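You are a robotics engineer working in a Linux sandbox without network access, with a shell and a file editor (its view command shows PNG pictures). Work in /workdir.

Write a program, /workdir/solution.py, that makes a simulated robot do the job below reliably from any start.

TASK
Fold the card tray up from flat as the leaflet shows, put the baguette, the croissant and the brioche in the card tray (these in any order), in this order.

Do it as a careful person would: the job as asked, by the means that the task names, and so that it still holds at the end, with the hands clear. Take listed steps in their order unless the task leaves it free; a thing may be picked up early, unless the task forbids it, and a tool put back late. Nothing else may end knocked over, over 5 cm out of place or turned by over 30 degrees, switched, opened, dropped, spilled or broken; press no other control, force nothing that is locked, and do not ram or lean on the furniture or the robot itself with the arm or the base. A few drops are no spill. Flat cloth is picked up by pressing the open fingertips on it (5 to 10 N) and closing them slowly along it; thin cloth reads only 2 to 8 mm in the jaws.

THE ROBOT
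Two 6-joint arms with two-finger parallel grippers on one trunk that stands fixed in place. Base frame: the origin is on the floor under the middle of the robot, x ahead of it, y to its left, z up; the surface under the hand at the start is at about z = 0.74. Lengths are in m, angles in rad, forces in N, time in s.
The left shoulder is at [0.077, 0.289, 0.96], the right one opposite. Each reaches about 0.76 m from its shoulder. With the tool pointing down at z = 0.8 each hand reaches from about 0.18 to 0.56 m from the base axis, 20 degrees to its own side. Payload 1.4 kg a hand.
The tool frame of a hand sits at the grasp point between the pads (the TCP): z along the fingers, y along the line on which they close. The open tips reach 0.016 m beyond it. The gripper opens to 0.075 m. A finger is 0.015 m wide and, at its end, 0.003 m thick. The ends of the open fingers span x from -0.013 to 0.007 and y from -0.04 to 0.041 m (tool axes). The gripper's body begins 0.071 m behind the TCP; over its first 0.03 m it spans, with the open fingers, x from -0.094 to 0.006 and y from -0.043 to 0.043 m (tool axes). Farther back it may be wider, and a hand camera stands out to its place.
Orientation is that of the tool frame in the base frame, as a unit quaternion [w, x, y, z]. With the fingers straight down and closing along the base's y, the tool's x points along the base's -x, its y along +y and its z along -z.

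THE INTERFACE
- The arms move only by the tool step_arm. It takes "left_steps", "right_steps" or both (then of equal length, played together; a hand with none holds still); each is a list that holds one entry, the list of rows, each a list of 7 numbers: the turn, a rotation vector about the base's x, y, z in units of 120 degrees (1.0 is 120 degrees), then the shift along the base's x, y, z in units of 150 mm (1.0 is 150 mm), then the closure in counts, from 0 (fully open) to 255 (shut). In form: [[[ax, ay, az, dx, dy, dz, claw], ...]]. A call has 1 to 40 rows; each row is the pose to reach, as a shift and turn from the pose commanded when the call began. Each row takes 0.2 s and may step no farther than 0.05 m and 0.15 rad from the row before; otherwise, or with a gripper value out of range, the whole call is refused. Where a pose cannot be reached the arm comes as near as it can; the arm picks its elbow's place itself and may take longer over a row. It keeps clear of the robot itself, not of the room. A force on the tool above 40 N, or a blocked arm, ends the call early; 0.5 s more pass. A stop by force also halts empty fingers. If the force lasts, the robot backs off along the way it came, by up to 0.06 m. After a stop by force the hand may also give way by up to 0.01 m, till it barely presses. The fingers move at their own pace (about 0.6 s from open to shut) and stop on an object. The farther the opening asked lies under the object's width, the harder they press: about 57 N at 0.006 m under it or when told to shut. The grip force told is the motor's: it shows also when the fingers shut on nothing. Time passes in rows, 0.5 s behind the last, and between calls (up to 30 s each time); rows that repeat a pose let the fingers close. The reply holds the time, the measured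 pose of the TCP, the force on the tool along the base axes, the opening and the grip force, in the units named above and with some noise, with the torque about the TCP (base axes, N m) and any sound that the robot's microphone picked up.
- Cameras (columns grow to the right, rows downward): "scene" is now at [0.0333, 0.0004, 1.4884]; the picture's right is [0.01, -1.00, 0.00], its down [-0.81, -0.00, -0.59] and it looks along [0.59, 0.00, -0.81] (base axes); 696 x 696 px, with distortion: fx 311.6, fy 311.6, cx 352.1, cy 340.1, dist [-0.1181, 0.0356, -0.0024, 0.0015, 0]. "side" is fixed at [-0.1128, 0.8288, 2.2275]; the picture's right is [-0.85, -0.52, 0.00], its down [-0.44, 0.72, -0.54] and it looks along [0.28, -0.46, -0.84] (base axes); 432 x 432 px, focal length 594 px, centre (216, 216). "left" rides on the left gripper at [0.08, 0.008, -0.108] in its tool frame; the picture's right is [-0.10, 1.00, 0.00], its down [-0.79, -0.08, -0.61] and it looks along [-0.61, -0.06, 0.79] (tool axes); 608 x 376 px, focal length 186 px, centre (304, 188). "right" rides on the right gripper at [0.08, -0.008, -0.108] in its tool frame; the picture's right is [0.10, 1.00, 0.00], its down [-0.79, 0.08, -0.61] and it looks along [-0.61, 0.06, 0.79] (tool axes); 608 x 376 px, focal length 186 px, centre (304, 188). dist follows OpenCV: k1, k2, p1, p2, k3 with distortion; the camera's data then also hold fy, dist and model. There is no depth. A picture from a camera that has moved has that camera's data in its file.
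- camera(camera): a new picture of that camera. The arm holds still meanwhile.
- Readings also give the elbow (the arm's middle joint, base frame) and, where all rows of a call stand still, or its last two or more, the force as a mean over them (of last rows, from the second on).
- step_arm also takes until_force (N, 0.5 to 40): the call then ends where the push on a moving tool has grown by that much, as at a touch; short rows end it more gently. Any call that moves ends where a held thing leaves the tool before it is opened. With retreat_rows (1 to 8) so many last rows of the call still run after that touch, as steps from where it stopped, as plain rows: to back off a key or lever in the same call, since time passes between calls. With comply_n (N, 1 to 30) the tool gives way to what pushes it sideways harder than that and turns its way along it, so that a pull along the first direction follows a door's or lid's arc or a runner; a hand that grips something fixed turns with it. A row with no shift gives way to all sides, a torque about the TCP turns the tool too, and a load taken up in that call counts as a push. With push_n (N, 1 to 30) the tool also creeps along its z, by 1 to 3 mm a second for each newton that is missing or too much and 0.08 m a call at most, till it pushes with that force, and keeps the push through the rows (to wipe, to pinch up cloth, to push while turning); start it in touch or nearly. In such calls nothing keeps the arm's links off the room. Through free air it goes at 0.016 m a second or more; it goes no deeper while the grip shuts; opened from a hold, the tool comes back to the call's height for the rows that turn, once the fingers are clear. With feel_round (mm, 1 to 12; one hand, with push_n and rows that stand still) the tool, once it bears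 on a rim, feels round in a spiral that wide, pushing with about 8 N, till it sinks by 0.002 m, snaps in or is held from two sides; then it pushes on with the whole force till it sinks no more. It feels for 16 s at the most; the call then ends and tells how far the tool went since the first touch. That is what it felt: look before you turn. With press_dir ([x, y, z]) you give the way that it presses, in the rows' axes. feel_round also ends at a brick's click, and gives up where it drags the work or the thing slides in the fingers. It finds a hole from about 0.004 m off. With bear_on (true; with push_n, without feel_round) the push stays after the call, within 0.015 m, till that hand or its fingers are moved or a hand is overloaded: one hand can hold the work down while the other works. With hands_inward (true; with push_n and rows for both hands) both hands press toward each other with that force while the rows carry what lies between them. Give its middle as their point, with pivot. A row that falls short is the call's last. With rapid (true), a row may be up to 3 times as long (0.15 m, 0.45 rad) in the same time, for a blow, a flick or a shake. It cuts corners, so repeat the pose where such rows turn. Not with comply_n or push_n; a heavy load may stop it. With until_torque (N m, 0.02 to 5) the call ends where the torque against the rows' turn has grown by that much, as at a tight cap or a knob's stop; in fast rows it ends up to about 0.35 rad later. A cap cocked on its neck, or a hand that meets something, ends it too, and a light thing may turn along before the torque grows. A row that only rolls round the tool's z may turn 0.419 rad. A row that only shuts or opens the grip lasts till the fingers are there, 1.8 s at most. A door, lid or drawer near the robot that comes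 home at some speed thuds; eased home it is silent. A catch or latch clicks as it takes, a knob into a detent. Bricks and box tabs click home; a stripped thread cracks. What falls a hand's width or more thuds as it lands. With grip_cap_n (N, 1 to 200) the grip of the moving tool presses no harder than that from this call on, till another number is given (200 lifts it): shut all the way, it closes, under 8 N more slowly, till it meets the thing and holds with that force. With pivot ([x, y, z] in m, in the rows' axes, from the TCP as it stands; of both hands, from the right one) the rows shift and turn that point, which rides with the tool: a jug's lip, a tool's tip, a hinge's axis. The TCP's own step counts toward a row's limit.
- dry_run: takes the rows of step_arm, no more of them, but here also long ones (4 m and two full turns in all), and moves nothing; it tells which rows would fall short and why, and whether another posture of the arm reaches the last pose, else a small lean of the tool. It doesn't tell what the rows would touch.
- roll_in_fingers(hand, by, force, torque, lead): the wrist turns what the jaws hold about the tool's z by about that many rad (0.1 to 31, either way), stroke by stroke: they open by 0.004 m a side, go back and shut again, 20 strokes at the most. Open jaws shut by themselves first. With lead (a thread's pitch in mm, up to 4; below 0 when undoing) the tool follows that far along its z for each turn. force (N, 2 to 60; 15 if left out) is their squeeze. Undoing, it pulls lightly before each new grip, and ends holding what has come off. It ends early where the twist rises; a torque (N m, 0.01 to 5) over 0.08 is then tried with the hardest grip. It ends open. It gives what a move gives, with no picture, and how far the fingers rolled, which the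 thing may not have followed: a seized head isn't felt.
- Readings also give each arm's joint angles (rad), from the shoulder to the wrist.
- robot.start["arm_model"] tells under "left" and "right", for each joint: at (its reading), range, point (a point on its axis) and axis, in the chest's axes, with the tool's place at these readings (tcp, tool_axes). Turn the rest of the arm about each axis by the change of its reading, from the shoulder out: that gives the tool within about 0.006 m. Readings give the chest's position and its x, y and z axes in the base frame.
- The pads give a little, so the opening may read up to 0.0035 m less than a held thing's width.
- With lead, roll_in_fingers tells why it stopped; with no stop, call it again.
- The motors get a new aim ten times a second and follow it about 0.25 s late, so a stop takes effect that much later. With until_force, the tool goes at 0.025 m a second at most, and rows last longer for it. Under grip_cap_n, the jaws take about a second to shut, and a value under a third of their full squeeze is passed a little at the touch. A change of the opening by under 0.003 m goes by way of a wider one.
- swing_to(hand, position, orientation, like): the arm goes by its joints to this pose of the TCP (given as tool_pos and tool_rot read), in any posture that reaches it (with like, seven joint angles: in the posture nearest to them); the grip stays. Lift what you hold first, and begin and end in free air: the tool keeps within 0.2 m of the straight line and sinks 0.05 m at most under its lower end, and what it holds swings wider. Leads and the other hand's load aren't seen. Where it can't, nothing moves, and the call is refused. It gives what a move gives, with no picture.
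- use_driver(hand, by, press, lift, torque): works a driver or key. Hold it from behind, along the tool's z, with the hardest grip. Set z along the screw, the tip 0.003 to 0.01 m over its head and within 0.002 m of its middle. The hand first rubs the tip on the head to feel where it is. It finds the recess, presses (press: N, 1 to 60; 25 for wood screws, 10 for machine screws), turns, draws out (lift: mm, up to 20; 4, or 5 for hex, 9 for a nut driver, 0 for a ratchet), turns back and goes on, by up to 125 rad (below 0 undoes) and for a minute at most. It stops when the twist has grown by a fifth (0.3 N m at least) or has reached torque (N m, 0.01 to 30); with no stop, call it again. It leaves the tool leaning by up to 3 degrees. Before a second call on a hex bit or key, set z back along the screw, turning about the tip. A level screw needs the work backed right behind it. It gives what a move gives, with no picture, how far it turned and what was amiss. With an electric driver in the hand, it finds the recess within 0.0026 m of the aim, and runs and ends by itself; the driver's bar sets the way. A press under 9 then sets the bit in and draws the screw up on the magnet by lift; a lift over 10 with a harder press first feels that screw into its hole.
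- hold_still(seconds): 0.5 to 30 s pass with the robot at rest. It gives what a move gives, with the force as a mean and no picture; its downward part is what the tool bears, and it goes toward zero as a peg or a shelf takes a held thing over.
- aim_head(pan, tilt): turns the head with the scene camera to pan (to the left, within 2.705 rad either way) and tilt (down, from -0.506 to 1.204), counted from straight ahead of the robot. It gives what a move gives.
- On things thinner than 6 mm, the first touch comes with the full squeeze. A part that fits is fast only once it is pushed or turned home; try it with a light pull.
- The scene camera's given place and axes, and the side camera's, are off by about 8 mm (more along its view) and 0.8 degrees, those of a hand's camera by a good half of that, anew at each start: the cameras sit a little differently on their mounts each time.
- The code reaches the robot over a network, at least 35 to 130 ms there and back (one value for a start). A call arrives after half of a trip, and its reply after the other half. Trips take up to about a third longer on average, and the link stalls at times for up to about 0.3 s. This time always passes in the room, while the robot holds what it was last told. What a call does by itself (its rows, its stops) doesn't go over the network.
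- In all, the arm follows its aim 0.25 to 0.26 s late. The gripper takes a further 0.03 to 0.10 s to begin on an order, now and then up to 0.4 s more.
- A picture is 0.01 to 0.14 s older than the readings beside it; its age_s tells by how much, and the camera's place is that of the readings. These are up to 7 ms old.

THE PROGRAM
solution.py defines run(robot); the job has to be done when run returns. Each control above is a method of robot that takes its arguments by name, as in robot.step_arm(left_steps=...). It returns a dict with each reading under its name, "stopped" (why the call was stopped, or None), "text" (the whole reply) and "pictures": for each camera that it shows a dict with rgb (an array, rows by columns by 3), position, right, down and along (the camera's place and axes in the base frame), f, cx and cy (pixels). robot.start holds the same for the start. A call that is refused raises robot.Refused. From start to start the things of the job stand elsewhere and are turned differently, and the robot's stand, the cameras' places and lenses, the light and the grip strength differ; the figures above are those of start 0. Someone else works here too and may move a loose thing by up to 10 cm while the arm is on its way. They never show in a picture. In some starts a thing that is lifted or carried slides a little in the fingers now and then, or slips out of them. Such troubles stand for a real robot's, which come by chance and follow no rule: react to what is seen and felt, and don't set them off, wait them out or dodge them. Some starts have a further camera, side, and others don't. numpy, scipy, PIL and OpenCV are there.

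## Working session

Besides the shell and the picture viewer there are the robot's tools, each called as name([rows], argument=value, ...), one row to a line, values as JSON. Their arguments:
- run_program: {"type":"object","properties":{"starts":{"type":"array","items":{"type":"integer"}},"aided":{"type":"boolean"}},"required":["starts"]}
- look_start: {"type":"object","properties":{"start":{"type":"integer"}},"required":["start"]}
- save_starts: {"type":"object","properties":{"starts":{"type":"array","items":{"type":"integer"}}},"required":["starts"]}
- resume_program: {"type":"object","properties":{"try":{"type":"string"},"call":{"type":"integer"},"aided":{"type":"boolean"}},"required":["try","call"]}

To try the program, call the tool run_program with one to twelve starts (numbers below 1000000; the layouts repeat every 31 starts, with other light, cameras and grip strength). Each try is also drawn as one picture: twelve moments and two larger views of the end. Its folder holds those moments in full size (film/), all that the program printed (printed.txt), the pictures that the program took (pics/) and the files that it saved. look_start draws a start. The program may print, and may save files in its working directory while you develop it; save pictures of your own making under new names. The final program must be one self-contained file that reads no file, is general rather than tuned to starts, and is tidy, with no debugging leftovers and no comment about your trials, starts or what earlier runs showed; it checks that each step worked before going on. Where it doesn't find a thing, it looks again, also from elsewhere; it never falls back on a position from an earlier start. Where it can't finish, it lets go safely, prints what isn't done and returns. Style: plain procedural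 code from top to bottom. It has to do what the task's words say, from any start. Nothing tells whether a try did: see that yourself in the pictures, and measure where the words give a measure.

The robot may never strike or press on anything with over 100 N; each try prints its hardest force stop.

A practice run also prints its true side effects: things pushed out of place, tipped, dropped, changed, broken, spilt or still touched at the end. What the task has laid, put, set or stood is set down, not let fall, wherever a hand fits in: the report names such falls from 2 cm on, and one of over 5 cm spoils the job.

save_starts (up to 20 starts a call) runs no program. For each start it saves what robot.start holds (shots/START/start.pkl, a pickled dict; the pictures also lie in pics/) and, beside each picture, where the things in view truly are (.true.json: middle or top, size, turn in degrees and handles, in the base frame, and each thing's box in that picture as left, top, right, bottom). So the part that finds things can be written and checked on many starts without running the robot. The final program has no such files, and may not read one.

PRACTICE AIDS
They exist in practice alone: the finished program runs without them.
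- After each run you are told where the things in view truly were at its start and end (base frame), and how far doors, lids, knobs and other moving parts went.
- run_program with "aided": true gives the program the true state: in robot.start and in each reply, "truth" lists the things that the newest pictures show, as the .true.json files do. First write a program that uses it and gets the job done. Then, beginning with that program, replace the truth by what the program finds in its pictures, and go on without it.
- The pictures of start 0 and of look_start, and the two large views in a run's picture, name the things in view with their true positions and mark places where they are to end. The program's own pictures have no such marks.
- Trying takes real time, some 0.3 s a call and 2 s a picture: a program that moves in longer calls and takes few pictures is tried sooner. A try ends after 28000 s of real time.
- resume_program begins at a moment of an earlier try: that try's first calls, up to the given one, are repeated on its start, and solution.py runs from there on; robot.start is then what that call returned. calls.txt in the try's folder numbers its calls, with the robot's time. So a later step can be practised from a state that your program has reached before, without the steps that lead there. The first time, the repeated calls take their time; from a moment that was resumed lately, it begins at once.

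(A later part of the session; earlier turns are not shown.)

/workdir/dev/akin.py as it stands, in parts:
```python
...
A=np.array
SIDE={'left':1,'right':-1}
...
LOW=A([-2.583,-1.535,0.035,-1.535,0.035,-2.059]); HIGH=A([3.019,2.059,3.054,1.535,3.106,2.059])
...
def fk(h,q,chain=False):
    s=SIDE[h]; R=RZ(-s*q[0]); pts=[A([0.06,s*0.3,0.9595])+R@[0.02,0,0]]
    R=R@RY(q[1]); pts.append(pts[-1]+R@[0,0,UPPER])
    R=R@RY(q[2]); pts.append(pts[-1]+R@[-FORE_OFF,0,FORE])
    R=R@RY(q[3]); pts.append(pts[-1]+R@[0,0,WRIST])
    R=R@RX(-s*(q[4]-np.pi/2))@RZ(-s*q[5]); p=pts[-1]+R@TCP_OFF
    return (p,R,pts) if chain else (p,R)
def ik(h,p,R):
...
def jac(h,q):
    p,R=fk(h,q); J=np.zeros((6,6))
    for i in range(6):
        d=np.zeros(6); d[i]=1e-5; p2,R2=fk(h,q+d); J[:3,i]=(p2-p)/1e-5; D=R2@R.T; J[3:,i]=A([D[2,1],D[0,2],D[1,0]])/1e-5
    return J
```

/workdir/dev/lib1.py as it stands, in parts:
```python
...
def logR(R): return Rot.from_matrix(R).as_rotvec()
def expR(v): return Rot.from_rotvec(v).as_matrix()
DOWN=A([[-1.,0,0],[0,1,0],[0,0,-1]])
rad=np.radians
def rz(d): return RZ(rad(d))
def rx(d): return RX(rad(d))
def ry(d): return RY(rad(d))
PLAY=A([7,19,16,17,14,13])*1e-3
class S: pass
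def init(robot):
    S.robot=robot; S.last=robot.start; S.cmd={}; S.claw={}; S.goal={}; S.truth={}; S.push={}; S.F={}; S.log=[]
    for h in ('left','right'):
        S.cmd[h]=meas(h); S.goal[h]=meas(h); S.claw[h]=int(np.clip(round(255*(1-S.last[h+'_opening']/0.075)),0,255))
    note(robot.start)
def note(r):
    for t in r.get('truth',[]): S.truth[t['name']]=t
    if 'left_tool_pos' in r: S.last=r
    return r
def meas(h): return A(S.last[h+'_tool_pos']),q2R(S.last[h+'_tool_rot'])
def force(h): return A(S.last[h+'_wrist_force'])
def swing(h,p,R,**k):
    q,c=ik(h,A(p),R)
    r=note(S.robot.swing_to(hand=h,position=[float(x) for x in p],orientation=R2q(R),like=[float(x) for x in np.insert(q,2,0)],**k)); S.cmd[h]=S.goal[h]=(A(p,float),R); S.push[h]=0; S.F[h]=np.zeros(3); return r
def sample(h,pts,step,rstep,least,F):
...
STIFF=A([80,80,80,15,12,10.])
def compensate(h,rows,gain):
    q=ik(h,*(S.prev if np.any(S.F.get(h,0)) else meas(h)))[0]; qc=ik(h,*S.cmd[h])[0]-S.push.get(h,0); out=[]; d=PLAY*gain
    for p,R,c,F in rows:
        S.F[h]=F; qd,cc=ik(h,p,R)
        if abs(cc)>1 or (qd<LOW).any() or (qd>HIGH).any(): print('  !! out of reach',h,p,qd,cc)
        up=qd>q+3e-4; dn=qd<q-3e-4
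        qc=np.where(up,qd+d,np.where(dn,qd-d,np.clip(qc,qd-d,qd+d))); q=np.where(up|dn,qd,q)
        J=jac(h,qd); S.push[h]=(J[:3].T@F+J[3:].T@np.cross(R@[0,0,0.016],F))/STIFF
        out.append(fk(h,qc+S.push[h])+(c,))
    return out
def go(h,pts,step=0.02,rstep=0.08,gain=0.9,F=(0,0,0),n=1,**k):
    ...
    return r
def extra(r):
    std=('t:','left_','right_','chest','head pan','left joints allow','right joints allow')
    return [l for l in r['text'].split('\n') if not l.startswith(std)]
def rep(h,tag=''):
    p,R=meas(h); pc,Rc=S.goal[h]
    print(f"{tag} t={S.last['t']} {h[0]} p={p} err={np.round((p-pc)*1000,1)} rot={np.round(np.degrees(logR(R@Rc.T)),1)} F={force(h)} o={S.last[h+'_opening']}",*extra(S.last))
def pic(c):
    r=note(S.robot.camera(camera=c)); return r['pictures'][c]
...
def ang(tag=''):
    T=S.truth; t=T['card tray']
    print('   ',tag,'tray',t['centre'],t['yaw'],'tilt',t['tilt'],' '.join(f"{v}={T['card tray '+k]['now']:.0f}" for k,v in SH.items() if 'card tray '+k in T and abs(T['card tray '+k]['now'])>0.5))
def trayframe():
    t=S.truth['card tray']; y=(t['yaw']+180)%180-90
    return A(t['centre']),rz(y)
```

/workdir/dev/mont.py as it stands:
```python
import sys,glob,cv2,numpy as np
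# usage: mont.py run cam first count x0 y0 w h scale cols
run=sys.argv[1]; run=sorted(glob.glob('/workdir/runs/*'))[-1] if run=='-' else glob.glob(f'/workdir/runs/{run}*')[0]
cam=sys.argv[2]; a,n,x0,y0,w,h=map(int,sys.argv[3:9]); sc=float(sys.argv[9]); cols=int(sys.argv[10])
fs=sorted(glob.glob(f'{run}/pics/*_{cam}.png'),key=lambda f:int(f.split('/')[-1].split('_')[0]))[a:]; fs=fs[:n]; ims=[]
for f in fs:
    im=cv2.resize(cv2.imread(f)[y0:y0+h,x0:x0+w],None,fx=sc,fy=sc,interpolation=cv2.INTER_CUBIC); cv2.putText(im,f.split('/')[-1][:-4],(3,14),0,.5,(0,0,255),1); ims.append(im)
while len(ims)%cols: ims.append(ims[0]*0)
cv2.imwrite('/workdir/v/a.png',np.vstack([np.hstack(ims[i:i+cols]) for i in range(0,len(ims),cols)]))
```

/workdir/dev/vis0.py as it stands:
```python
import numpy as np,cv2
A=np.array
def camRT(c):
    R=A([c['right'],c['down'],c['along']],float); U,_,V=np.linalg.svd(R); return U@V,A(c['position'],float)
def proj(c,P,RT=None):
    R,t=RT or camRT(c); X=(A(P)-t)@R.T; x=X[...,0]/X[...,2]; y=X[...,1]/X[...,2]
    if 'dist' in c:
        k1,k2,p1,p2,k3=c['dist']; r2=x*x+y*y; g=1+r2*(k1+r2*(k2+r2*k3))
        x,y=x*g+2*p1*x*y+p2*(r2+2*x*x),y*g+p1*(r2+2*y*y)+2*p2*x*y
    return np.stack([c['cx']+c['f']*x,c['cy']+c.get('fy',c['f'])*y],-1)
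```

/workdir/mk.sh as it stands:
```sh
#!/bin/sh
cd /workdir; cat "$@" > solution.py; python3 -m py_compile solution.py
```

run_program(starts=[20], aided=true)

```text
start 20: the program ran to its end; ended at 41 s after 44 calls; force stops 0; side effects: card tray is still touched; picture: runs/024_start20/film.png
truly, at the start (base frame, m): card tray middle [0.389, 0.123, 0.741], turned -83.0 degrees; baguette middle [0.581, -0.311, 0.77], turned 173.0 degrees; card tray inside top [0.393, 0.123, 0.742], turned -83.0 degrees; croissant middle [0.407, -0.291, 0.771], turned 173.0 degrees; brioche middle [0.499, -0.271, 0.78], turned 173.0 degrees; card tray front wall middle [0.279, 0.109, 0.741], turned to 0.0 degrees (shut 90.0, open 0.0); card tray right front ear middle [0.3, -0.038, 0.741], turned to 0.0 degrees (shut 90.0, open 0.0); wooden bread board middle [0.494, -0.301, 0.746], turned 173.0 degrees; card tray right outer wall middle [0.406, -0.009, 0.741], turned to 0.0 degrees (shut 90.0, open 0.0); card tray right wall top middle [0.409, -0.033, 0.741], turned to 0.0 degrees (shut 90.0, open 0.0); card tray right inner wall middle [0.412, -0.057, 0.741], turned to 0.0 degrees (shut 90.0, open 0.0); card tray left front ear middle [0.262, 0.256, 0.741], turned to 0.0 degrees (shut 90.0, open 0.0); card tray left outer wall middle [0.372, 0.255, 0.741], turned to 0.0 degrees (shut 90.0, open 0.0); card tray left wall top middle [0.369, 0.279, 0.741], turned to 0.0 degrees (shut 90.0, open 0.0); card tray back wall middle [0.499, 0.137, 0.741], turned to 0.0 degrees (shut 90.0, open 0.0); card tray right back ear middle [0.516, -0.01, 0.741], turned to 0.0 degrees (shut 90.0, open 0.0)
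truly, at the end (base frame, m): card tray middle [0.389, 0.123, 0.741], turned -83.0 degrees; baguette middle [0.581, -0.311, 0.77], turned 173.0 degrees; card tray inside top [0.393, 0.124, 0.742], turned -83.0 degrees; croissant middle [0.407, -0.291, 0.771], turned 173.0 degrees; brioche middle [0.499, -0.271, 0.78], turned 173.0 degrees; card tray back wall middle [0.499, 0.138, 0.741], turned to 0.0 degrees (shut 90.0, open 0.0); card tray right outer wall middle [0.406, -0.008, 0.741], turned to 0.0 degrees (shut 90.0, open 0.0); card tray right wall top middle [0.409, -0.033, 0.741], turned to -0.0 degrees (shut 90.0, open 0.0); card tray left back ear middle [0.478, 0.284, 0.741], turned to 0.0 degrees (shut 90.0, open 0.0); card tray front wall middle [0.279, 0.109, 0.741], turned to 0.0 degrees (shut 90.0, open 0.0); card tray right inner wall middle [0.412, -0.056, 0.741], turned to -0.0 degrees (shut 90.0, open 0.0); card tray left outer wall middle [0.372, 0.255, 0.741], turned to 0.0 degrees (shut 90.0, open 0.0); card tray right front ear middle [0.3, -0.037, 0.741], turned to 0.0 degrees (shut 90.0, open 0.0); card tray right back ear middle [0.516, -0.009, 0.741], turned to 0.0 degrees (shut 90.0, open 0.0); card tray left wall top middle [0.369, 0.28, 0.741], turned to -0.0 degrees (shut 90.0, open 0.0); card tray left inner wall middle [0.366, 0.303, 0.741], turned to -0.0 degrees (shut 90.0, open 0.0)
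truly, parts that move: card tray front wall turns from 90 (shut) to 0 (open) degrees: 0 at the start, 0 to 0 on the way, 0 at the end; card tray right front ear turns from 90 (shut) to 0 (open) degrees: 0 at the start, 0 to 0 on the way, 0 at the end; card tray right outer wall turns from 90 (shut) to 0 (open) degrees: 0 at the start, 0 to 0 on the way, 0 at the end; card tray right wall top turns from 90 (shut) to 0 (open) degrees: 0 at the start, 0 to 0 on the way, -0 at the end; card tray right inner wall turns from 90 (shut) to 0 (open) degrees: 0 at the start, 0 to 0 on the way, -0 at the end; card tray left front ear turns from 90 (shut) to 0 (open) degrees: 0 at the start, 0 to 0 on the way, 0 at the end; card tray left outer wall turns from 90 (shut) to 0 (open) degrees: 0 at the start, 0 to 0 on the way, 0 at the end; card tray left wall top turns from 90 (shut) to 0 (open) degrees: 0 at the start, 0 to 0 on the way, -0 at the end
calib left [ 0.001   0.0004 -0.004 ] [-0.0104 -0.1207  0.01    0.1169]
  locate  l 148 0.07 o [0.3888 0.1242 0.7411] rot [ 0.9 -0.1 10.1] tip [-29.1   1.4 120.4]
hold t=12.7 r p=[0.3897 0.0769 0.7502] err=[-4.2 -6.1 -5.1] rot=[-0.9  1.9 -0.2] F=[-3.2 -5.5 22.9] o=0.0
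  locate  l 78 0.04 o [0.3906 0.1205 0.7417] rot [ 0.7 -0.4 10.4] tip [142.5  54.7  29.7]
  locate  l 67 0.05 o [0.3906 0.1192 0.7427] rot [ 0.6 -1.  10.1] tip [140.7  53.1   2.4]
down [134.6  53.1  -5.1] [ 4.2 -1.4  1.3] [  8  -5   6 -12   1   6] 0.0 [135.2  53.   -6.7] [ 0.1  0.4 -0.1]
push2 [133.   53.1  -5.4] [ 9.2 -1.7  1.7] [ 14  -8  27  18 -18  17] 0.0
push4 [130.6  52.6  -5.2] [6.6 1.2 1.4] [ 13   3  23  52 -39  16] 0.0 [132.4  53.3  -3.2] [ 0.4 -0.9 -0.1]
push6 [128.6  52.4  -5.4] [10.   0.6  2.2] [ 17   7  30  77 -50  22] 0.0
push8 [128.1  52.2  -5.6] [11.5  0.   3.9] [ 21  14  34 109 -64  30] 0.0 [130.8  53.6  -3.9] [ 0.3 -1.   0.2]
a0 fz-1.0 [128.2  52.2  -5.1] [ 4.7  3.8 -1.7] [ 21   4   2 142 -59  30] 0.1
a0 fz0.0 [128.   52.2  -2.5] [ 2.5  4.  -0.7] [ 21  -2  10 129 -56  30] 3.2
a0 fz1.0 [128.1  52.3  -2.1] [ 3.4  3.  -2.5] [ 21  -5   5 131 -54  31] 3.5 [130.4  51.9  -1.1] [ 0.3 -1.  -0. ]
a0 fz2.0 [128.2  52.6  -1.2] [ 8.   1.8 -2.9] [ 22 -12   9 125 -50  32] 4.9
a0 fz3.0 [128.2  52.6  -0.9] [ 5.7  1.7 -3.6] [ 22 -17   6 125 -47  32] 5.0
a0 fz4.0 [128.2  52.4  -0.3] [ 8.1  1.4 -4.2] [ 21 -24   8 123 -46  30] 5.5 [131.3  51.9  -3.4] [ 0.1 -0.  -0.1]
a1 fz5.0 [128.1  52.8   1.7] [ 7.6  0.3 -4.8] [ 22 -25   3 122 -43  31] 7.8
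a4 fz6.0 [127.8  52.8   4.4] [ 9.   0.1 -4.6] [ 21 -34   9 113 -39  31] 11.3
a7 fz6.0 [101.5  51.8  12.7] [ 7.5 -2.1 -1.8] [  4 -26   4  24  -7  14] 0.0 [108.6  54.2  22. ] [ 0.5 -1.5 -0.6]
a18 fz5.0 [89.3 58.3 13.2] [ 6.9 -2.3 -1.3] [  5 -33  13   8 -10   3] 0.0
a19 fz6.0 [89.1 58.6 16. ] [ 6.5 -1.5 -1.7] [  5 -34  11   4  -6   3] 0.0
a23 fz6.0 [88.7 58.7 17.7] [ 5.4 -2.1 -1.9] [  5 -39  13   2  -5   3] 0.0 [94.7 60.5 18.9] [-0.3 -0.1 -0.1]
a25 fz7.0 [89.9 58.1 23.4] [ 5.2 -1.5 -2.3] [  6 -33   7   3  -1   5] 0.0
a34 fz6.0 [89.3 58.2 28.6] [ 8.6 -2.2 -2.1] [  7 -35  17  -7  -1   5] 0.0
a42 fz5.0 [86.7 59.3 32.5] [ 7.8 -2.5 -1.5] [  9 -31  13 -11   2   8] 0.0 [84.3 62.7 31. ] [-0.9 -0.6  1.1]
a49 fz5.0 [93.  52.8 35.9] [ 6.2 -2.  -1.4] [  6 -31  16 -12   7   4] 0.0
     tray [0.389, 0.123, 0.741] -83.0 tilt 0
```

```bash
cd /workdir; ls runs/024_start20/pics | head -30; python3 dev/mont.py 024 left 1 4 0 0 608 376 1.25 2; cat dev/lay.py | head -40
```

```text
000_left.json
000_left.png
000_right.json
000_right.png
000_scene.json
000_scene.png
000_side.json
000_side.png
004_left.json
004_left.png
005_left.json
005_left.png
014_left.json
014_left.png
016_left.json
016_left.png
018_left.json
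018_left.png
022_left.json
022_left.png
025_left.json
025_left.png
030_left.json
030_left.png
034_left.json
034_left.png
039_left.json
039_left.png
044_left.json
044_left.png
import json,glob,pickle,numpy as np,cv2
exec(open('dev/vis0.py').read())
ims=[]
for s in range(31):
    T={}
    for f in glob.glob(f'shots/{s}/pics/*.true.json'):
        d=json.load(open(f))
        for t in (d if isinstance(d,list) else d['things']): T[t['name']]=t
    st=pickle.load(open(f'shots/{s}/start.pkl','rb')); c=st['pictures']['scene']
    px=0.006; xs=np.arange(1.15,0,-px); ys=np.arange(0.75,-0.6,-px); X,Y=np.meshgrid(xs,ys,indexing='ij')
    uv=proj(c,np.stack([X,Y,X*0+0.74],-1)).astype(np.float32); im=cv2.remap(c['rgb'],uv[...,0],uv[...,1],cv2.INTER_LINEAR)[...,::-1].copy()
    P=lambda x,y:(int((0.75-y)/px),int((1.15-x)/px))
    for sy,col in((0.3,(255,0,0)),(-0.3,(0,0,255))):
        for r in (0.52,0.65): cv2.circle(im,P(0.06,sy),int(r/px),col,1)
    cv2.putText(im,str(s),(3,14),0,.5,(0,255,0),2); ims.append(im)
    t=T['card tray']; b=T.get('wooden bread board',{})
    print(s,t['centre'][:2],round((t['yaw']+180)%180-90),'dR %.2f'%np.hypot(t['centre'][0]-.06,t['centre'][1]+.3),'board',b.get('centre',[0,0])[:2],b.get('yaw'))
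while len(ims)%7: ims.append(ims[0]*0)
cv2.imwrite('v/a.png',np.vstack([np.hstack(ims[i:i+7]) for i in range(0,len(ims),7)]))
```

View /workdir/v/a.png

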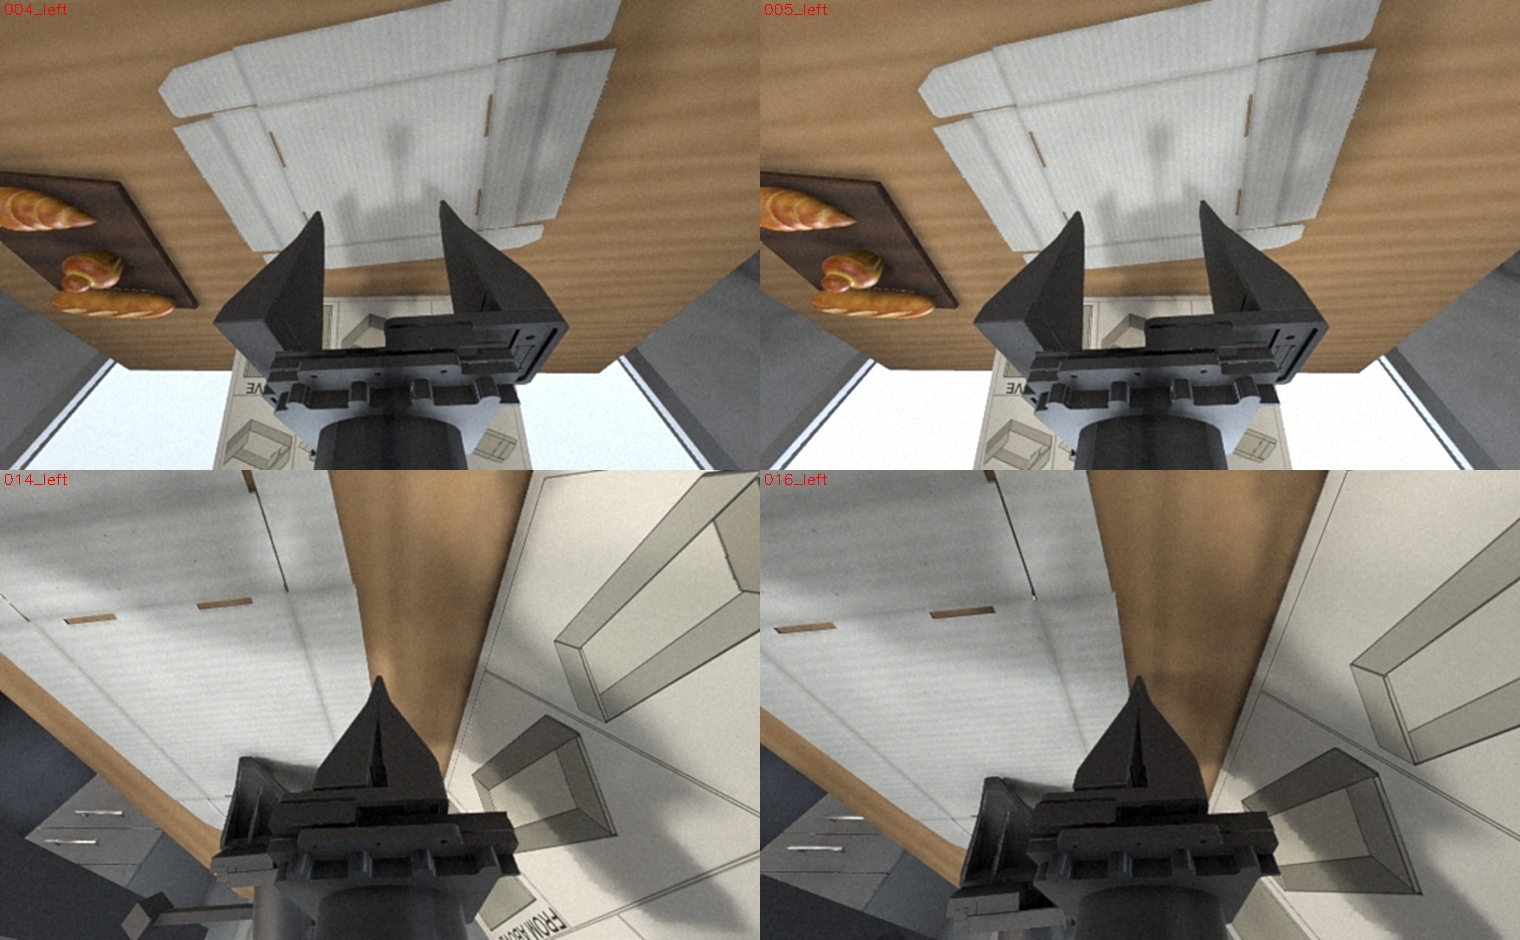

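```bash
cd /workdir; cat > dev/vis2.py <<'E'
from scipy.optimize import least_squares
from scipy.ndimage import map_coordinates
# tray frame: x = short axis (v), y = long axis (u), z up, origin in the middle of the base's mid-plane
def outline(state):
    """cut edges: (from, to, outward normal)"""
    E=[]
    for a in (1,-1):
        if ('wall',a) not in state:
            E.append(((a*0.1327,-0.106),(a*0.1327,0.106),(a,0)))
            for b in (1,-1):
                E+=[((a*0.1311,b*0.112),(a*0.1271,b*0.168),(a,0)),((a*0.1271,b*0.168),(a*0.1152,b*0.1933),(a,b*.3)),((a*0.1152,b*0.1933),(a*0.095,b*0.1933),(0,b))]
        for b in (1,-1):
            if ('flap',b) in state: continue
            E+=[((a*0.0839,b*0.192),(a*0.0839,b*0.2026),(a,0)),((a*0.0839,b*0.2026),(a*0.068,b*0.2026),(0,b)),((0,b*0.2026),(a*0.026,b*0.2026),(0,b))]
            if ('wall',a) in state: E+=[((a*0.0895,b*0.115),(a*0.0895,b*0.152),(a,0)),((a*0.087,b*0.16),(a*0.0845,b*0.192),(a,0))]
            E+=[((a*0.032,b*0.1043),(a*0.063,b*0.1043),(0,b)),((a*0.032,b*0.1083),(a*0.063,b*0.1083),(0,-b))]
            E+=[((a*0.029,b*0.1058),(a*0.029,b*0.1068),(a,0)),((a*0.066,b*0.1058),(a*0.066,b*0.1068),(-a,0))]
    return E
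def samples(state):
    P=[];N=[];D=[]
    for a,b,n in outline(state):
        a=A(a);b=A(b); m=max(2,int(np.linalg.norm(b-a)/0.005))
        d=(b-a)/np.linalg.norm(b-a); nn=A([-d[1],d[0]]); nn*=np.sign(nn@n)
        for t in (np.arange(m)+.5)/m: P.append([*(a+(b-a)*t),0.001]); N.append([*nn,0]); D.append([*d,0])
    return A(P),A(N),A(D)
def cardness(rgb):
    f=rgb.astype(np.float32); return f[...,2]-0.45*f[...,0]
def find_edges(c,img,P,N,D,RT,rng):
    p=proj(c,P,RT); d=proj(c,P+D*0.002,RT)-p; d/=np.linalg.norm(d,axis=1,keepdims=True); n=np.c_[-d[:,1],d[:,0]]
    n*=np.sign(np.sum(n*(proj(c,P+N*0.002,RT)-p),1))[:,None]
    s=np.arange(-rng-2,rng+2.01,0.5); X=p[:,None]+s[None,:,None]*n[:,None]
    v=sum(map_coordinates(img,[X[...,1]+k*d[:,1:],X[...,0]+k*d[:,:1]],order=1,cval=np.nan) for k in(-1,0,1))/3
    R=c['rgb'][...,0].astype(np.float32)-c['rgb'][...,2]
    w=map_coordinates(R,[X[...,1],X[...,0]],order=1,cval=np.nan)
    g=v[:,:-4]-v[:,4:]; g=np.where(np.roll(w,-3,1)[:,4:]>20,g,0); g=np.nan_to_num(g); k=np.clip(g.argmax(1),1,g.shape[1]-2); i=np.arange(len(k))
    a,b,cc=g[i,k-1],g[i,k],g[i,k+1]; off=s[k+2]+0.25*np.clip((a-cc)/np.minimum(a-2*b+cc,-1e-6),-2,2)
    z=((P-RT[1])@RT[0].T)[:,2]
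    ok=(b>15)&(z>0.03)
    return p+off[:,None]*n,n,ok
def fit(c,RT,state,pivot,ranges=(16,12,8,4,2.5),sr=0.025,st=0.005):
    img=cardness(c['rgb']); P,N,D=samples(state); R,t=RT; x=np.zeros(6)
    def cam(x): Q=expR(x[:3]); return R@Q.T,pivot+Q@(t-pivot)+x[3:]
    for rng in ranges:
        q,n,ok=find_edges(c,img,P,N,D,cam(x),rng); k=max(rng/6,.5)
        def f(x):
            r=np.sum((proj(c,P[ok],cam(x))-q[ok])*n[ok],1)
            return np.r_[np.sign(r)*np.sqrt(np.log1p((r/k)**2)),x[:3]/sr,x[3:]/st]
        s=least_squares(f,x,x_scale=[.01]*3+[.002]*3); x=s.x
    r=np.sum((proj(c,P[ok],cam(x))-q[ok])*n[ok],1)
    return cam(x),(q,n,ok),np.median(abs(r)) if len(r) else 9,(abs(r)<1).sum()
E
cat > dev/cal2.py <<'E'
def apex(rgb,guess):
    x0,y0=int(guess[0])-25,int(guess[1])-25
    g=cv2.resize(rgb[y0:y0+55,x0:x0+50].max(2).astype(np.float32),None,fx=6,fy=6,interpolation=cv2.INTER_CUBIC)
    thr=(np.percentile(g[-40:],10)+np.percentile(g[:90],50))/2
    n,lab=cv2.connectedComponents((g<thr).astype(np.uint8)); k=np.bincount(lab[-3][lab[-3]>0]).argmax()
    ys,xs=np.nonzero(lab==k); top=ys.min(); m=ys<top+9
    return A([x0+(xs[m].mean()+.5)/6-.5,y0+(top+.5)/6-.5])
def calib(h):
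    """camera place in the tool frame from the open tips"""
    c=pic(h); p,R=meas(h); Rc,t=camRT(c); Rh=Rc@R; th=R.T@(t-p); w=S.last[h+'_opening']/2+0.002
    K=A([[0.006,-w,0.016],[0.006,w,0.016]]); q=A([apex(c['rgb'],g) for g in proj(c,K,(Rh,th))])
    s=least_squares(lambda x:(proj(c,K,(Rh,th+x))-q).ravel(),np.zeros(3),x_scale=.001)
    print('calib',h,s.x); S.eye[h]=(Rh,th+s.x)
def locate(h,tag='',**k):
    """tray frame as the readings of hand h have it: returns (origin, R)"""
    c=pic(h); p,R=meas(h); Rh,th=S.eye[h]; o,T=S.frame[h]
    RT=(Rh@R.T@T,T.T@(p+R@th-o)); (Rc,t),obs,med,n=fit(c,RT,S.state,T.T@(p-o),**k)
    T2=R@Rh.T@Rc; o2=p+R@th-T2@t; S.frame[h]=(o2,T2)
    tip=T2.T@(p+R@[0,0,0.016]-o2)
    if tag is not None: print('  locate',tag,h[0],n,round(med,2),'o',o2,'rot',np.round(np.degrees(logR(T2)),1),'tip',np.round(tip*1000,1))
def W(h,v,u,z): o,T=S.frame[h]; return o+T@[v,u,z]
def give(R,F):
    """how far the tip lies behind the place that is read, when it pushes with F"""
    return 0.0007*F-0.0004*R[:,2]*(R[:,2]@F)
def tg(h,tip,R,claw=None,at=(0,0,0.016),F=(0,0,0)):
    o,T=S.frame[h]; Rw=T@R; F=A(F,float); return (o+T@(A(tip)+give(R,F))-Rw@A(at),Rw,claw,F)
def tipat(h,at=(0,0,0.016)):
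    o,T=S.frame[h]; p,R=meas(h); return T.T@(p+R@A(at)-give(R,S.F.get(h,np.zeros(3)))-o)
def where(h,at=(0,0,0.016)): return np.round(tipat(h,at)*1000,1)
def felt(h):
    """push of the tip (tray frame), from how far the joints lie behind their aim"""
    q=ik(h,*meas(h))[0]; J=jac(h,q); R=meas(h)[1]; Jt=J[:3]+np.cross(J[3:].T,R@[0,0,0.016]).T
    dq=ik(h,*S.cmd[h])[0]-q; dq=dq-np.clip(dq,-PLAY/2,PLAY/2)
    return S.frame[h][1].T@np.linalg.lstsq(Jt.T/(STIFF*PLAY)[:,None],dq/PLAY,rcond=None)[0]
def cl(w): return int(round(255*(1-w/0.075)))
def begin(robot):
    init(robot); S.eye={}; S.frame={h:trayframe() for h in SIDE}; S.state=set()
def now(n): return S.truth['card tray '+n]['now']
UP=A([0,0,1.]); TIP=(0.001,0,0.016)
E
sed -i 's/q=ik(h,\*(S.prev if np.any(S.F.get(h,0)) else meas(h)))\[0\]/q=ik(h,*meas(h))[0]/' dev/lib1.py; grep -n "def compensate" -A1 dev/lib1.py
cat > dev/m2.py <<'E'
def hold(h):
    s=SIDE[h]; R=rx(-s*30)@DOWN; hp=A([0,s*0.05,0])
    swing(h,*tg(h,hp+[0,s*0.02,0.1],R)[:2]); go(h,[tg(h,hp+[0,0,0.012],R,255)]); go(h,[tg(h,hp+[0,0,0.001],R,255,F=(0,0,-22))],n=5); rep(h,'hold')
def polar(a): return A([np.cos(rad(a)),np.sin(rad(a))])
def sweep(h,hinge,n,L,e,R,at,a,end,f,name,fmax=15):
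    """turns a panel with the fingertip; its edge lies e above the tip"""
    M=A([n,UP]).T; stall=0
    def place(a): return hinge+M@(L*polar(a)-[0,e] if a<90 else (L-e)*polar(a)+0.003*polar(a-90))
    def push(a,f):
        lean=max(0,70-a); return M@(f*polar(a+90+lean)/max(np.cos(rad(lean)),0.5))
    while True:
        b=min(a+14,end+6)
        go(h,[tg(h,place(x),R,None,at,push(x,f)) for x in ((a+b)/2,b)],n=1)
        d,z=M.T@(tipat(h,at)-hinge); a2=np.degrees(np.arctan2(z+e,d)) if d>0 else np.degrees(np.arctan2(z-0.002,d))%360
        F=M.T@felt(h); print(f'   {b:.0f} f={f:.1f} -> {a2:.0f} ({now(name):.0f}) d,z={d*1000:.0f},{z*1000:.0f} F={F.round(1)}')
        f=np.clip(f+np.clip((b-a2)*0.12,-2,1.5),0,fmax); stall=stall+1 if a2<a+2 else 0; a=max(a,a2)
        if a2>=end or stall>=5: return a2
def wall(h,sv):
    name='back wall' if sv>0 else 'front wall'; n=A([sv,0,0.]); R=rz(-90)@DOWN; H,L=0.0885,0.0442; at=(0.001,sv*-0.0025,0.016); u=0.055
    def P(d,z,fn=0,fz=0): return tg(h,n*(H+d)+[0,u,z],R,255,at,n*fn+UP*fz)
    def st(tag): print('  ',tag,where(h,at),felt(h).round(1),now(name))
    go(h,[P(L+0.01,0.08)]); go(h,[P(L+0.008,0.03)]); locate(h); S.state.add(('wall',sv))
    go(h,[P(L+0.007,0.006),P(L+0.007,-0.001,0,-5)],n=3); st('down')
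    o,T=S.frame[h]; S.frame[h]=(o+T@UP*(tipat(h,at)[2]+0.001),T)
    go(h,[P(L,-0.001,-13,-3)],n=5); st('push')
    hinge=n*H+[0,u,0]
    sweep(h,hinge,n,L,0.001,R,at,0,40,5,name)
    go(h,[P(L*0.85,L*0.5),P(L+0.006,0.018)],n=2); st('let go')
    go(h,[P(L+0.006,0.002)]); st('low')
    go(h,[P(L-0.002,0.002,-7,0)],n=3); st('push')
    sweep(h,hinge,n,L,0.012,R,at,18,172,3,name,fmax=18)
    go(h,[P(0.032*np.cos(rad(a)),0.032*np.sin(rad(a))+0.002) for a in (150,130,110,90)]+[P(0.015,0.035),P(0.015,0.08)]); st('done')
def run(robot):
    begin(robot); h='left'
    swing('right',[0.25,-0.4,0.95],DOWN)
    swing(h,*tg(h,[-0.03,0,0.12],DOWN)[:2]); go(h,[(None,None,0)]*2); calib(h); locate(h)
    go(h,[tg(h,[0.05,0.12,0.1],rz(-90)@DOWN,255)])
    hold('right')
    wall(h,1); pic('scene'); ang(); pic(h)
E
./mk.sh dev/akin.py dev/lib1.py dev/vis0.py dev/vis2.py dev/cal2.py dev/m2.py
```

```text
41:def compensate(h,rows,gain):
42-    q=ik(h,*meas(h))[0]; qc=ik(h,*S.cmd[h])[0]-S.push.get(h,0); out=[]; d=PLAY*gain
```

run_program(starts=[20], aided=true)

```text
start 20: the program ran to its end; ended at 35 s after 29 calls; force stops 0; side effects: card tray is still touched; picture: runs/025_start20/film.png
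truly, at the start (base frame, m): card tray middle [0.389, 0.123, 0.741], turned -83.0 degrees; baguette middle [0.581, -0.311, 0.77], turned 173.0 degrees; card tray inside top [0.393, 0.123, 0.742], turned -83.0 degrees; croissant middle [0.407, -0.291, 0.771], turned 173.0 degrees; brioche middle [0.499, -0.271, 0.78], turned 173.0 degrees; card tray front wall middle [0.279, 0.109, 0.741], turned to 0.0 degrees (shut 90.0, open 0.0); card tray right front ear middle [0.3, -0.038, 0.741], turned to 0.0 degrees (shut 90.0, open 0.0); wooden bread board middle [0.494, -0.301, 0.746], turned 173.0 degrees; card tray right outer wall middle [0.406, -0.009, 0.741], turned to 0.0 degrees (shut 90.0, open 0.0); card tray right wall top middle [0.409, -0.033, 0.741], turned to 0.0 degrees (shut 90.0, open 0.0); card tray right inner wall middle [0.412, -0.057, 0.741], turned to 0.0 degrees (shut 90.0, open 0.0); card tray left front ear middle [0.262, 0.256, 0.741], turned to 0.0 degrees (shut 90.0, open 0.0); card tray left outer wall middle [0.372, 0.255, 0.741], turned to 0.0 degrees (shut 90.0, open 0.0); card tray left wall top middle [0.369, 0.279, 0.741], turned to 0.0 degrees (shut 90.0, open 0.0); card tray back wall middle [0.499, 0.137, 0.741], turned to 0.0 degrees (shut 90.0, open 0.0); card tray right back ear middle [0.516, -0.01, 0.741], turned to 0.0 degrees (shut 90.0, open 0.0)
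truly, at the end (base frame, m): card tray middle [0.388, 0.123, 0.741], turned -82.0 degrees; baguette middle [0.581, -0.311, 0.77], turned 173.0 degrees; card tray inside top [0.392, 0.124, 0.742], turned -82.0 degrees; croissant middle [0.407, -0.291, 0.771], turned 173.0 degrees; brioche middle [0.499, -0.271, 0.78], turned 173.0 degrees; card tray right outer wall middle [0.406, -0.009, 0.741], turned to 0.1 degrees (shut 90.0, open 0.0); card tray right wall top middle [0.409, -0.033, 0.741], turned to -0.0 degrees (shut 90.0, open 0.0); card tray back wall middle [0.498, 0.138, 0.741], turned to 0.0 degrees (shut 90.0, open 0.0); card tray right inner wall middle [0.413, -0.056, 0.741], turned to -0.0 degrees (shut 90.0, open 0.0); card tray front wall middle [0.278, 0.108, 0.741], turned to 0.2 degrees (shut 90.0, open 0.0); card tray left back ear middle [0.476, 0.285, 0.741], turned to 0.0 degrees (shut 90.0, open 0.0); card tray right front ear middle [0.3, -0.038, 0.741], turned to 0.1 degrees (shut 90.0, open 0.0); card tray right back ear middle [0.516, -0.009, 0.741], turned to 0.0 degrees (shut 90.0, open 0.0); card tray left outer wall middle [0.37, 0.255, 0.741], turned to 0.1 degrees (shut 90.0, open 0.0); card tray left wall top middle [0.367, 0.279, 0.741], turned to -0.0 degrees (shut 90.0, open 0.0); card tray left inner wall middle [0.364, 0.303, 0.741], turned to -0.0 degrees (shut 90.0, open 0.0)
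truly, parts that move: card tray front wall turns from 90 (shut) to 0 (open) degrees: 0 at the start, 0 to 0.2 on the way, 0.2 at the end; card tray right front ear turns from 90 (shut) to 0 (open) degrees: 0 at the start, 0 to 0.1 on the way, 0.1 at the end; card tray right outer wall turns from 90 (shut) to 0 (open) degrees: 0 at the start, 0 to 0.1 on the way, 0.1 at the end; card tray right wall top turns from 90 (shut) to 0 (open) degrees: 0 at the start, 0 to 0 on the way, -0 at the end; card tray right inner wall turns from 90 (shut) to 0 (open) degrees: 0 at the start, 0 to 0 on the way, -0 at the end; card tray left front ear turns from 90 (shut) to 0 (open) degrees: 0 at the start, 0 to 0 on the way, 0 at the end; card tray left outer wall turns from 90 (shut) to 0 (open) degrees: 0 at the start, 0 to 0.1 on the way, 0.1 at the end; card tray left wall top turns from 90 (shut) to 0 (open) degrees: 0 at the start, 0 to 0 on the way, -0 at the end
calib left [ 0.0008  0.0006 -0.0039]
  locate  l 201 0.08 o [0.3893 0.1246 0.7415] rot [ 0.9 -0.2 10.2] tip [-29.9   1.2 119. ]
hold t=12.8 r p=[0.3938 0.0597 0.751 ] err=[-2.7 -2.   3.9] rot=[1.8 1.7 0.4] F=[-2.8 -4.  27.4] o=0.0
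  locate  l 114 0.08 o [0.3899 0.1201 0.7406] rot [ 0.8  0.3 10.2] tip [142.6  60.9  33. ]
   down [135.9  55.6  -0.4] [ 0.3 -0.2 -6.2] 0.0
   push [136.4  54.8  -1.5] [-13.3  -0.2   0.6] -0.0
   14 f=5.0 -> 10 (12) d,z=45,7 F=[-9.6  6.1]
   24 f=5.4 -> 108 (0) d,z=-3,10 F=[-0.7  2.1]
   let go [138.1  55.6  20.4] [ 0.2  0.5 -0.9] 0.0
   low [136.8  55.2   3.7] [ 0.6  0.2 -2.5] 0.0
   push [132.9  53.7  -1.2] [-6.8  0.1  2.1] 0.0
   32 f=3.0 -> 22 (8) d,z=42,5 F=[-5.9  4.2]
   36 f=4.2 -> 27 (13) d,z=41,9 F=[-7.3  5. ]
   41 f=5.3 -> 53 (0) d,z=18,12 F=[-4.1  3.8]
   67 f=3.9 -> 102 (0) d,z=-4,22 F=[0.  2.2]
   116 f=1.9 -> 145 (0) d,z=-26,20 F=[0.  2.5]
   159 f=0.0 -> 171 (0) d,z=-33,7 F=[0.1 0.3]
   178 f=0.0 -> 180 (0) d,z=-33,2 F=[-0.1 -0.7]
   done [102.3  53.5  76.7] [-0.4 -0.1  2.6] 0.0
     tray [0.388, 0.123, 0.741] -82.0 tilt 0
```

```bash
cd /workdir; python3 - <<'E'
s=open('dev/m2.py').read()
s=s.replace("R=rz(-90)@DOWN; H,L=0.0885,0.0442; at=(0.001,sv*-0.0025,0.016); u=0.055","R=ry(sv*7)@rz(-90)@DOWN; H,L=0.0885,0.0442; at=(0.001,sv*0.0375,0.016); u=0.055")
s=s.replace("R,255,at,n*fn","R,0,at,n*fn")
s=s.replace("lean=max(0,70-a); return M@(f*polar(a+90+lean)/max(np.cos(rad(lean)),0.5))","return M@(f*polar(a+90)-np.interp(a,[10,30,60],[14,7,0])*polar(a))")
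s=s.replace("b=min(a+14,end+6)","b=min(a+(8 if a<30 else 14),end+6)")
s=s.replace("np.clip((b-a2)*0.12,-2,1.5)","np.clip((b-a2)*0.2,-2,1.5)")
s=s.replace("sweep(h,hinge,n,L,0.001,R,at,0,40,5,name)","sweep(h,hinge,n,L,0.001,R,at,0,45,3,name)")
s=s.replace("rz(-90)@DOWN,255)])","rz(-90)@DOWN,0)])")
open('dev/m2.py','w').write(s)
E
python3 -c "
exec(open('dev/akin.py').read());exec(open('dev/lib1.py').read())
R=ry(7)@rz(-90)@DOWN;print(R, R@[0,.0375,0])"
./mk.sh dev/akin.py dev/lib1.py dev/vis0.py dev/vis2.py dev/cal2.py dev/m2.py
```

```text
[[-0.      0.9925 -0.1219]
 [ 1.      0.      0.    ]
 [ 0.     -0.1219 -0.9925]] [ 0.0372  0.     -0.0046]
```

run_program(starts=[20], aided=true)

```text
start 20: the program ran to its end; ended at 32 s after 26 calls; force stops 1, the hardest at 40 N; side effects: card tray is still touched; picture: runs/026_start20/film.png
truly, at the start (base frame, m): card tray middle [0.389, 0.123, 0.741], turned -83.0 degrees; baguette middle [0.581, -0.311, 0.77], turned 173.0 degrees; card tray inside top [0.393, 0.123, 0.742], turned -83.0 degrees; croissant middle [0.407, -0.291, 0.771], turned 173.0 degrees; brioche middle [0.499, -0.271, 0.78], turned 173.0 degrees; card tray front wall middle [0.279, 0.109, 0.741], turned to 0.0 degrees (shut 90.0, open 0.0); card tray right front ear middle [0.3, -0.038, 0.741], turned to 0.0 degrees (shut 90.0, open 0.0); wooden bread board middle [0.494, -0.301, 0.746], turned 173.0 degrees; card tray right outer wall middle [0.406, -0.009, 0.741], turned to 0.0 degrees (shut 90.0, open 0.0); card tray right wall top middle [0.409, -0.033, 0.741], turned to 0.0 degrees (shut 90.0, open 0.0); card tray right inner wall middle [0.412, -0.057, 0.741], turned to 0.0 degrees (shut 90.0, open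 0.0); card tray left front ear middle [0.262, 0.256, 0.741], turned to 0.0 degrees (shut 90.0, open 0.0); card tray left outer wall middle [0.372, 0.255, 0.741], turned to 0.0 degrees (shut 90.0, open 0.0); card tray left wall top middle [0.369, 0.279, 0.741], turned to 0.0 degrees (shut 90.0, open 0.0); card tray back wall middle [0.499, 0.137, 0.741], turned to 0.0 degrees (shut 90.0, open 0.0); card tray right back ear middle [0.516, -0.01, 0.741], turned to 0.0 degrees (shut 90.0, open 0.0)
truly, at the end (base frame, m): card tray middle [0.353, 0.112, 0.741], turned -65.0 degrees; baguette middle [0.581, -0.311, 0.77], turned 173.0 degrees; card tray inside top [0.356, 0.114, 0.742], turned -65.0 degrees; croissant middle [0.407, -0.291, 0.771], turned 173.0 degrees; brioche middle [0.499, -0.271, 0.78], turned 173.0 degrees; card tray right outer wall middle [0.408, -0.009, 0.741], turned to 0.0 degrees (shut 90.0, open 0.0); card tray right wall top middle [0.418, -0.031, 0.741], turned to -0.0 degrees (shut 90.0, open 0.0); card tray back wall middle [0.453, 0.158, 0.741], turned to 0.1 degrees (shut 90.0, open 0.0); card tray right inner wall middle [0.428, -0.053, 0.741], turned to -0.0 degrees (shut 90.0, open 0.0); card tray right back ear middle [0.513, 0.023, 0.741], turned to 0.3 degrees (shut 90.0, open 0.0); card tray front wall middle [0.252, 0.066, 0.741], turned to 0.3 degrees (shut 90.0, open 0.0); card tray right front ear middle [0.315, -0.068, 0.741], turned to 0.1 degrees (shut 90.0, open 0.0); card tray left back ear middle [0.39, 0.292, 0.741], turned to 0.1 degrees (shut 90.0, open 0.0); card tray left outer wall middle [0.297, 0.233, 0.741], turned to 0.1 degrees (shut 90.0, open 0.0); card tray left wall top middle [0.287, 0.255, 0.741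], turned to -0.1 degrees (shut 90.0, open 0.0); card tray left inner wall middle [0.277, 0.277, 0.741], turned to -0.0 degrees (shut 90.0, open 0.0)
truly, parts that move: card tray front wall turns from 90 (shut) to 0 (open) degrees: 0 at the start, 0 to 0.3 on the way, 0.3 at the end; card tray right front ear turns from 90 (shut) to 0 (open) degrees: 0 at the start, 0 to 0.3 on the way, 0.1 at the end; card tray right outer wall turns from 90 (shut) to 0 (open) degrees: 0 at the start, 0 to 0.4 on the way, 0 at the end; card tray right wall top turns from 90 (shut) to 0 (open) degrees: 0 at the start, 0 to 0 on the way, -0 at the end; card tray right inner wall turns from 90 (shut) to 0 (open) degrees: 0 at the start, 0 to 0 on the way, -0 at the end; card tray left front ear turns from 90 (shut) to 0 (open) degrees: 0 at the start, 0 to 0 on the way, 0 at the end; card tray left outer wall turns from 90 (shut) to 0 (open) degrees: 0 at the start, 0 to 0.4 on the way, 0.1 at the end; card tray left wall top turns from 90 (shut) to 0 (open) degrees: 0 at the start, -0.1 to 0 on the way, -0.1 at the end
calib left [ 0.001   0.0007 -0.0041]
  locate  l 203 0.08 o [0.3885 0.1243 0.741 ] rot [ 0.9 -0.1 10.1] tip [-29.2   1.4 119.8]
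hold t=12.6 r p=[0.3939 0.059  0.7511] err=[-2.6 -2.7  4. ] rot=[1.4 1.5 0.1] F=[-2.1 -3.4 27.4] o=0.0
  locate  l 136 0.08 o [0.3883 0.1211 0.7406] rot [1.1 0.2 9.9] tip [102.6  59.6  35.8]
   down [139.3  59.2  -0.4] [ 0.3  0.5 -5.7] 0.0
  STOP stopped in row 5 (right hand): the force on the tool passed its limit at 40 N (the readings are from after the stop); the commanded pose is now the measured one
   push [135.3  55.9   0.7] [0. 0. 0.] 0.0
  NOTE stops so far: 1, the hardest at 40 N
   8 f=3.0 -> 182 (0) d,z=-29,1 F=[-2.8 -0.6]
  NOTE stops so far: 1, the hardest at 40 N
   let go [140.2  53.4  16.8] [0.3 0.5 0.1] 0.0
  NOTE stops so far: 1, the hardest at 40 N
   low [139.6  54.7   1.5] [ 0.1  0.4 -1.6] 0.0
  NOTE stops so far: 1, the hardest at 40 N
   push [123.5  51.   -0.9] [-5.  -0.   0.1] 0.0
  NOTE stops so far: 1, the hardest at 40 N
   26 f=3.0 -> 77 (0) d,z=3,-0 F=[-2.9  0.4]
  NOTE stops so far: 1, the hardest at 40 N
   91 f=1.0 -> 100 (0) d,z=-4,25 F=[-0.   2.1]
  NOTE stops so far: 1, the hardest at 40 N
   114 f=0.0 -> 121 (0) d,z=-13,23 F=[-0.   2.9]
  NOTE stops so far: 1, the hardest at 40 N
   135 f=0.0 -> 150 (0) d,z=-23,16 F=[-0.1  3.9]
  NOTE stops so far: 1, the hardest at 40 N
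   164 f=0.0 -> 174 (0) d,z=-31,5 F=[-0.3  0.7]
  NOTE stops so far: 1, the hardest at 40 N
   done [104.1  52.5  75.4] [-0.2  0.   3.3] 0.1
     tray [0.353, 0.112, 0.741] -65.0 tilt 0
```

```bash
cd /workdir; python3 - <<'E'
s=open('dev/lib1.py').read()
a=s.index('def compensate'); b=s.index('def extra')
s=s[:a]+'''def compensate(h,rows,gain):
    q=ik(h,*meas(h))[0]; qc=ik(h,*S.cmd[h])[0]-S.push.get(h,0); out=[]; d=PLAY*gain
    for p,R,c,F in rows:
        S.F[h]=F; qd,cc=ik(h,p,R)
        if abs(cc)>1 or (qd<LOW).any() or (qd>HIGH).any(): print('  !! out of reach',h,p,qd,cc)
        up=qd>q+3e-4; dn=qd<q-3e-4
        qc=np.where(up,qd+d,np.where(dn,qd-d,np.clip(qc,qd-d,qd+d))); q=np.where(up|dn,qd,q)
        J=jac(h,qd); S.push[h]=(J[:3].T@F+J[3:].T@np.cross(R@[0,0,0.016],F))/STIFF
        out.append(fk(h,qc+S.push[h])+(c,))
    return out
OTHER={'left':'right','right':'left'}
def go(h,pts,step=0.02,rstep=0.08,gain=0.9,F=(0,0,0),n=1,**k):
    rows=sample(h,pts,step,rstep,n,F); S.goal[h]=rows[-1][:2]; plan={}
    g=OTHER[h]
    if S.holder==g:
        plan[g]=compensate(g,[S.goal[g]+(S.claw[g],A([-0.65*f[0],-0.65*f[1],-S.hold])) for _,_,_,f in rows],0)
    plan[h]=compensate(h,rows,gain); fine={a:[] for a in plan}; at={a:S.cmd[a] for a in plan}
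    for i in range(len(rows)):
        n=max(int(max(np.linalg.norm(plan[a][i][0]-at[a][0])/0.048,np.linalg.norm(logR(plan[a][i][1]@at[a][1].T))/0.145))+1 for a in plan)
        for a in plan:
            (p,R),(q,Q,c)=at[a],plan[a][i]; rv=logR(Q@R.T)
            fine[a]+=[(p+(q-p)*j/n,expR(rv*j/n)@R,c) for j in range(1,n+1)]; at[a]=q,Q
    for i in range(0,len(fine[h]),40):
        steps={}
        for a in plan:
            part=fine[a][i:i+40]; p0,R0=S.cmd[a]
            steps[a+'_steps']=[[[float(x) for x in list(logR(R@R0.T)/rad(120))+list((p-p0)/0.15)]+[int(c)] for p,R,c in part]]
            S.cmd[a]=part[-1][:2]; S.claw[a]=part[-1][2]
        r=note(S.robot.step_arm(**steps,**k))
        if extra(r) and not r['stopped']: print('  NOTE',*extra(r))
        if r['stopped']:
            for a in SIDE: S.cmd[a]=S.goal[a]=meas(a); S.F[a]=np.zeros(3); S.push[a]=0
            print('  STOP',r['stopped']); raise SystemExit
    return r
'''+s[b:]
s=s.replace("'left joints allow',","'stops so far','left joints allow',").replace("S.log=[]","S.log=[]; S.holder=None").replace("raise SystemExit","raise Stop").replace("class S: pass","class S: pass\nclass Stop(Exception): pass")
open('dev/lib1.py','w').write(s)
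s=open('dev/m2.py').read()
s=s.replace("F=(0,0,-22))],n=5); rep(h,'hold')","F=(0,0,-17))],n=5); rep(h,'hold'); S.holder=h; S.hold=17; S.goal[h]=meas(h)[0],S.goal[h][1]")
s=s.replace("hp=A([0,s*0.05,0])","hp=A([0,s*0.04,0])").replace("u=0.055","u=0.05")
s=s.replace("P(L,-0.001,-13,-3)","P(L,-0.001,-11,-3)").replace("[14,7,0]","[11,6,0]")
s=s.replace("F={F.round(1)}')","F={F.round(1)}',force(OTHER[h]),where(OTHER[h]))")
s=s.replace("def run(robot):","def run(robot):\n    try: main(robot)\n    except Stop: pass\ndef main(robot):")
open('dev/m2.py','w').write(s)
E
./mk.sh dev/akin.py dev/lib1.py dev/vis0.py dev/vis2.py dev/cal2.py dev/m2.py
```

```text
(no output)
```

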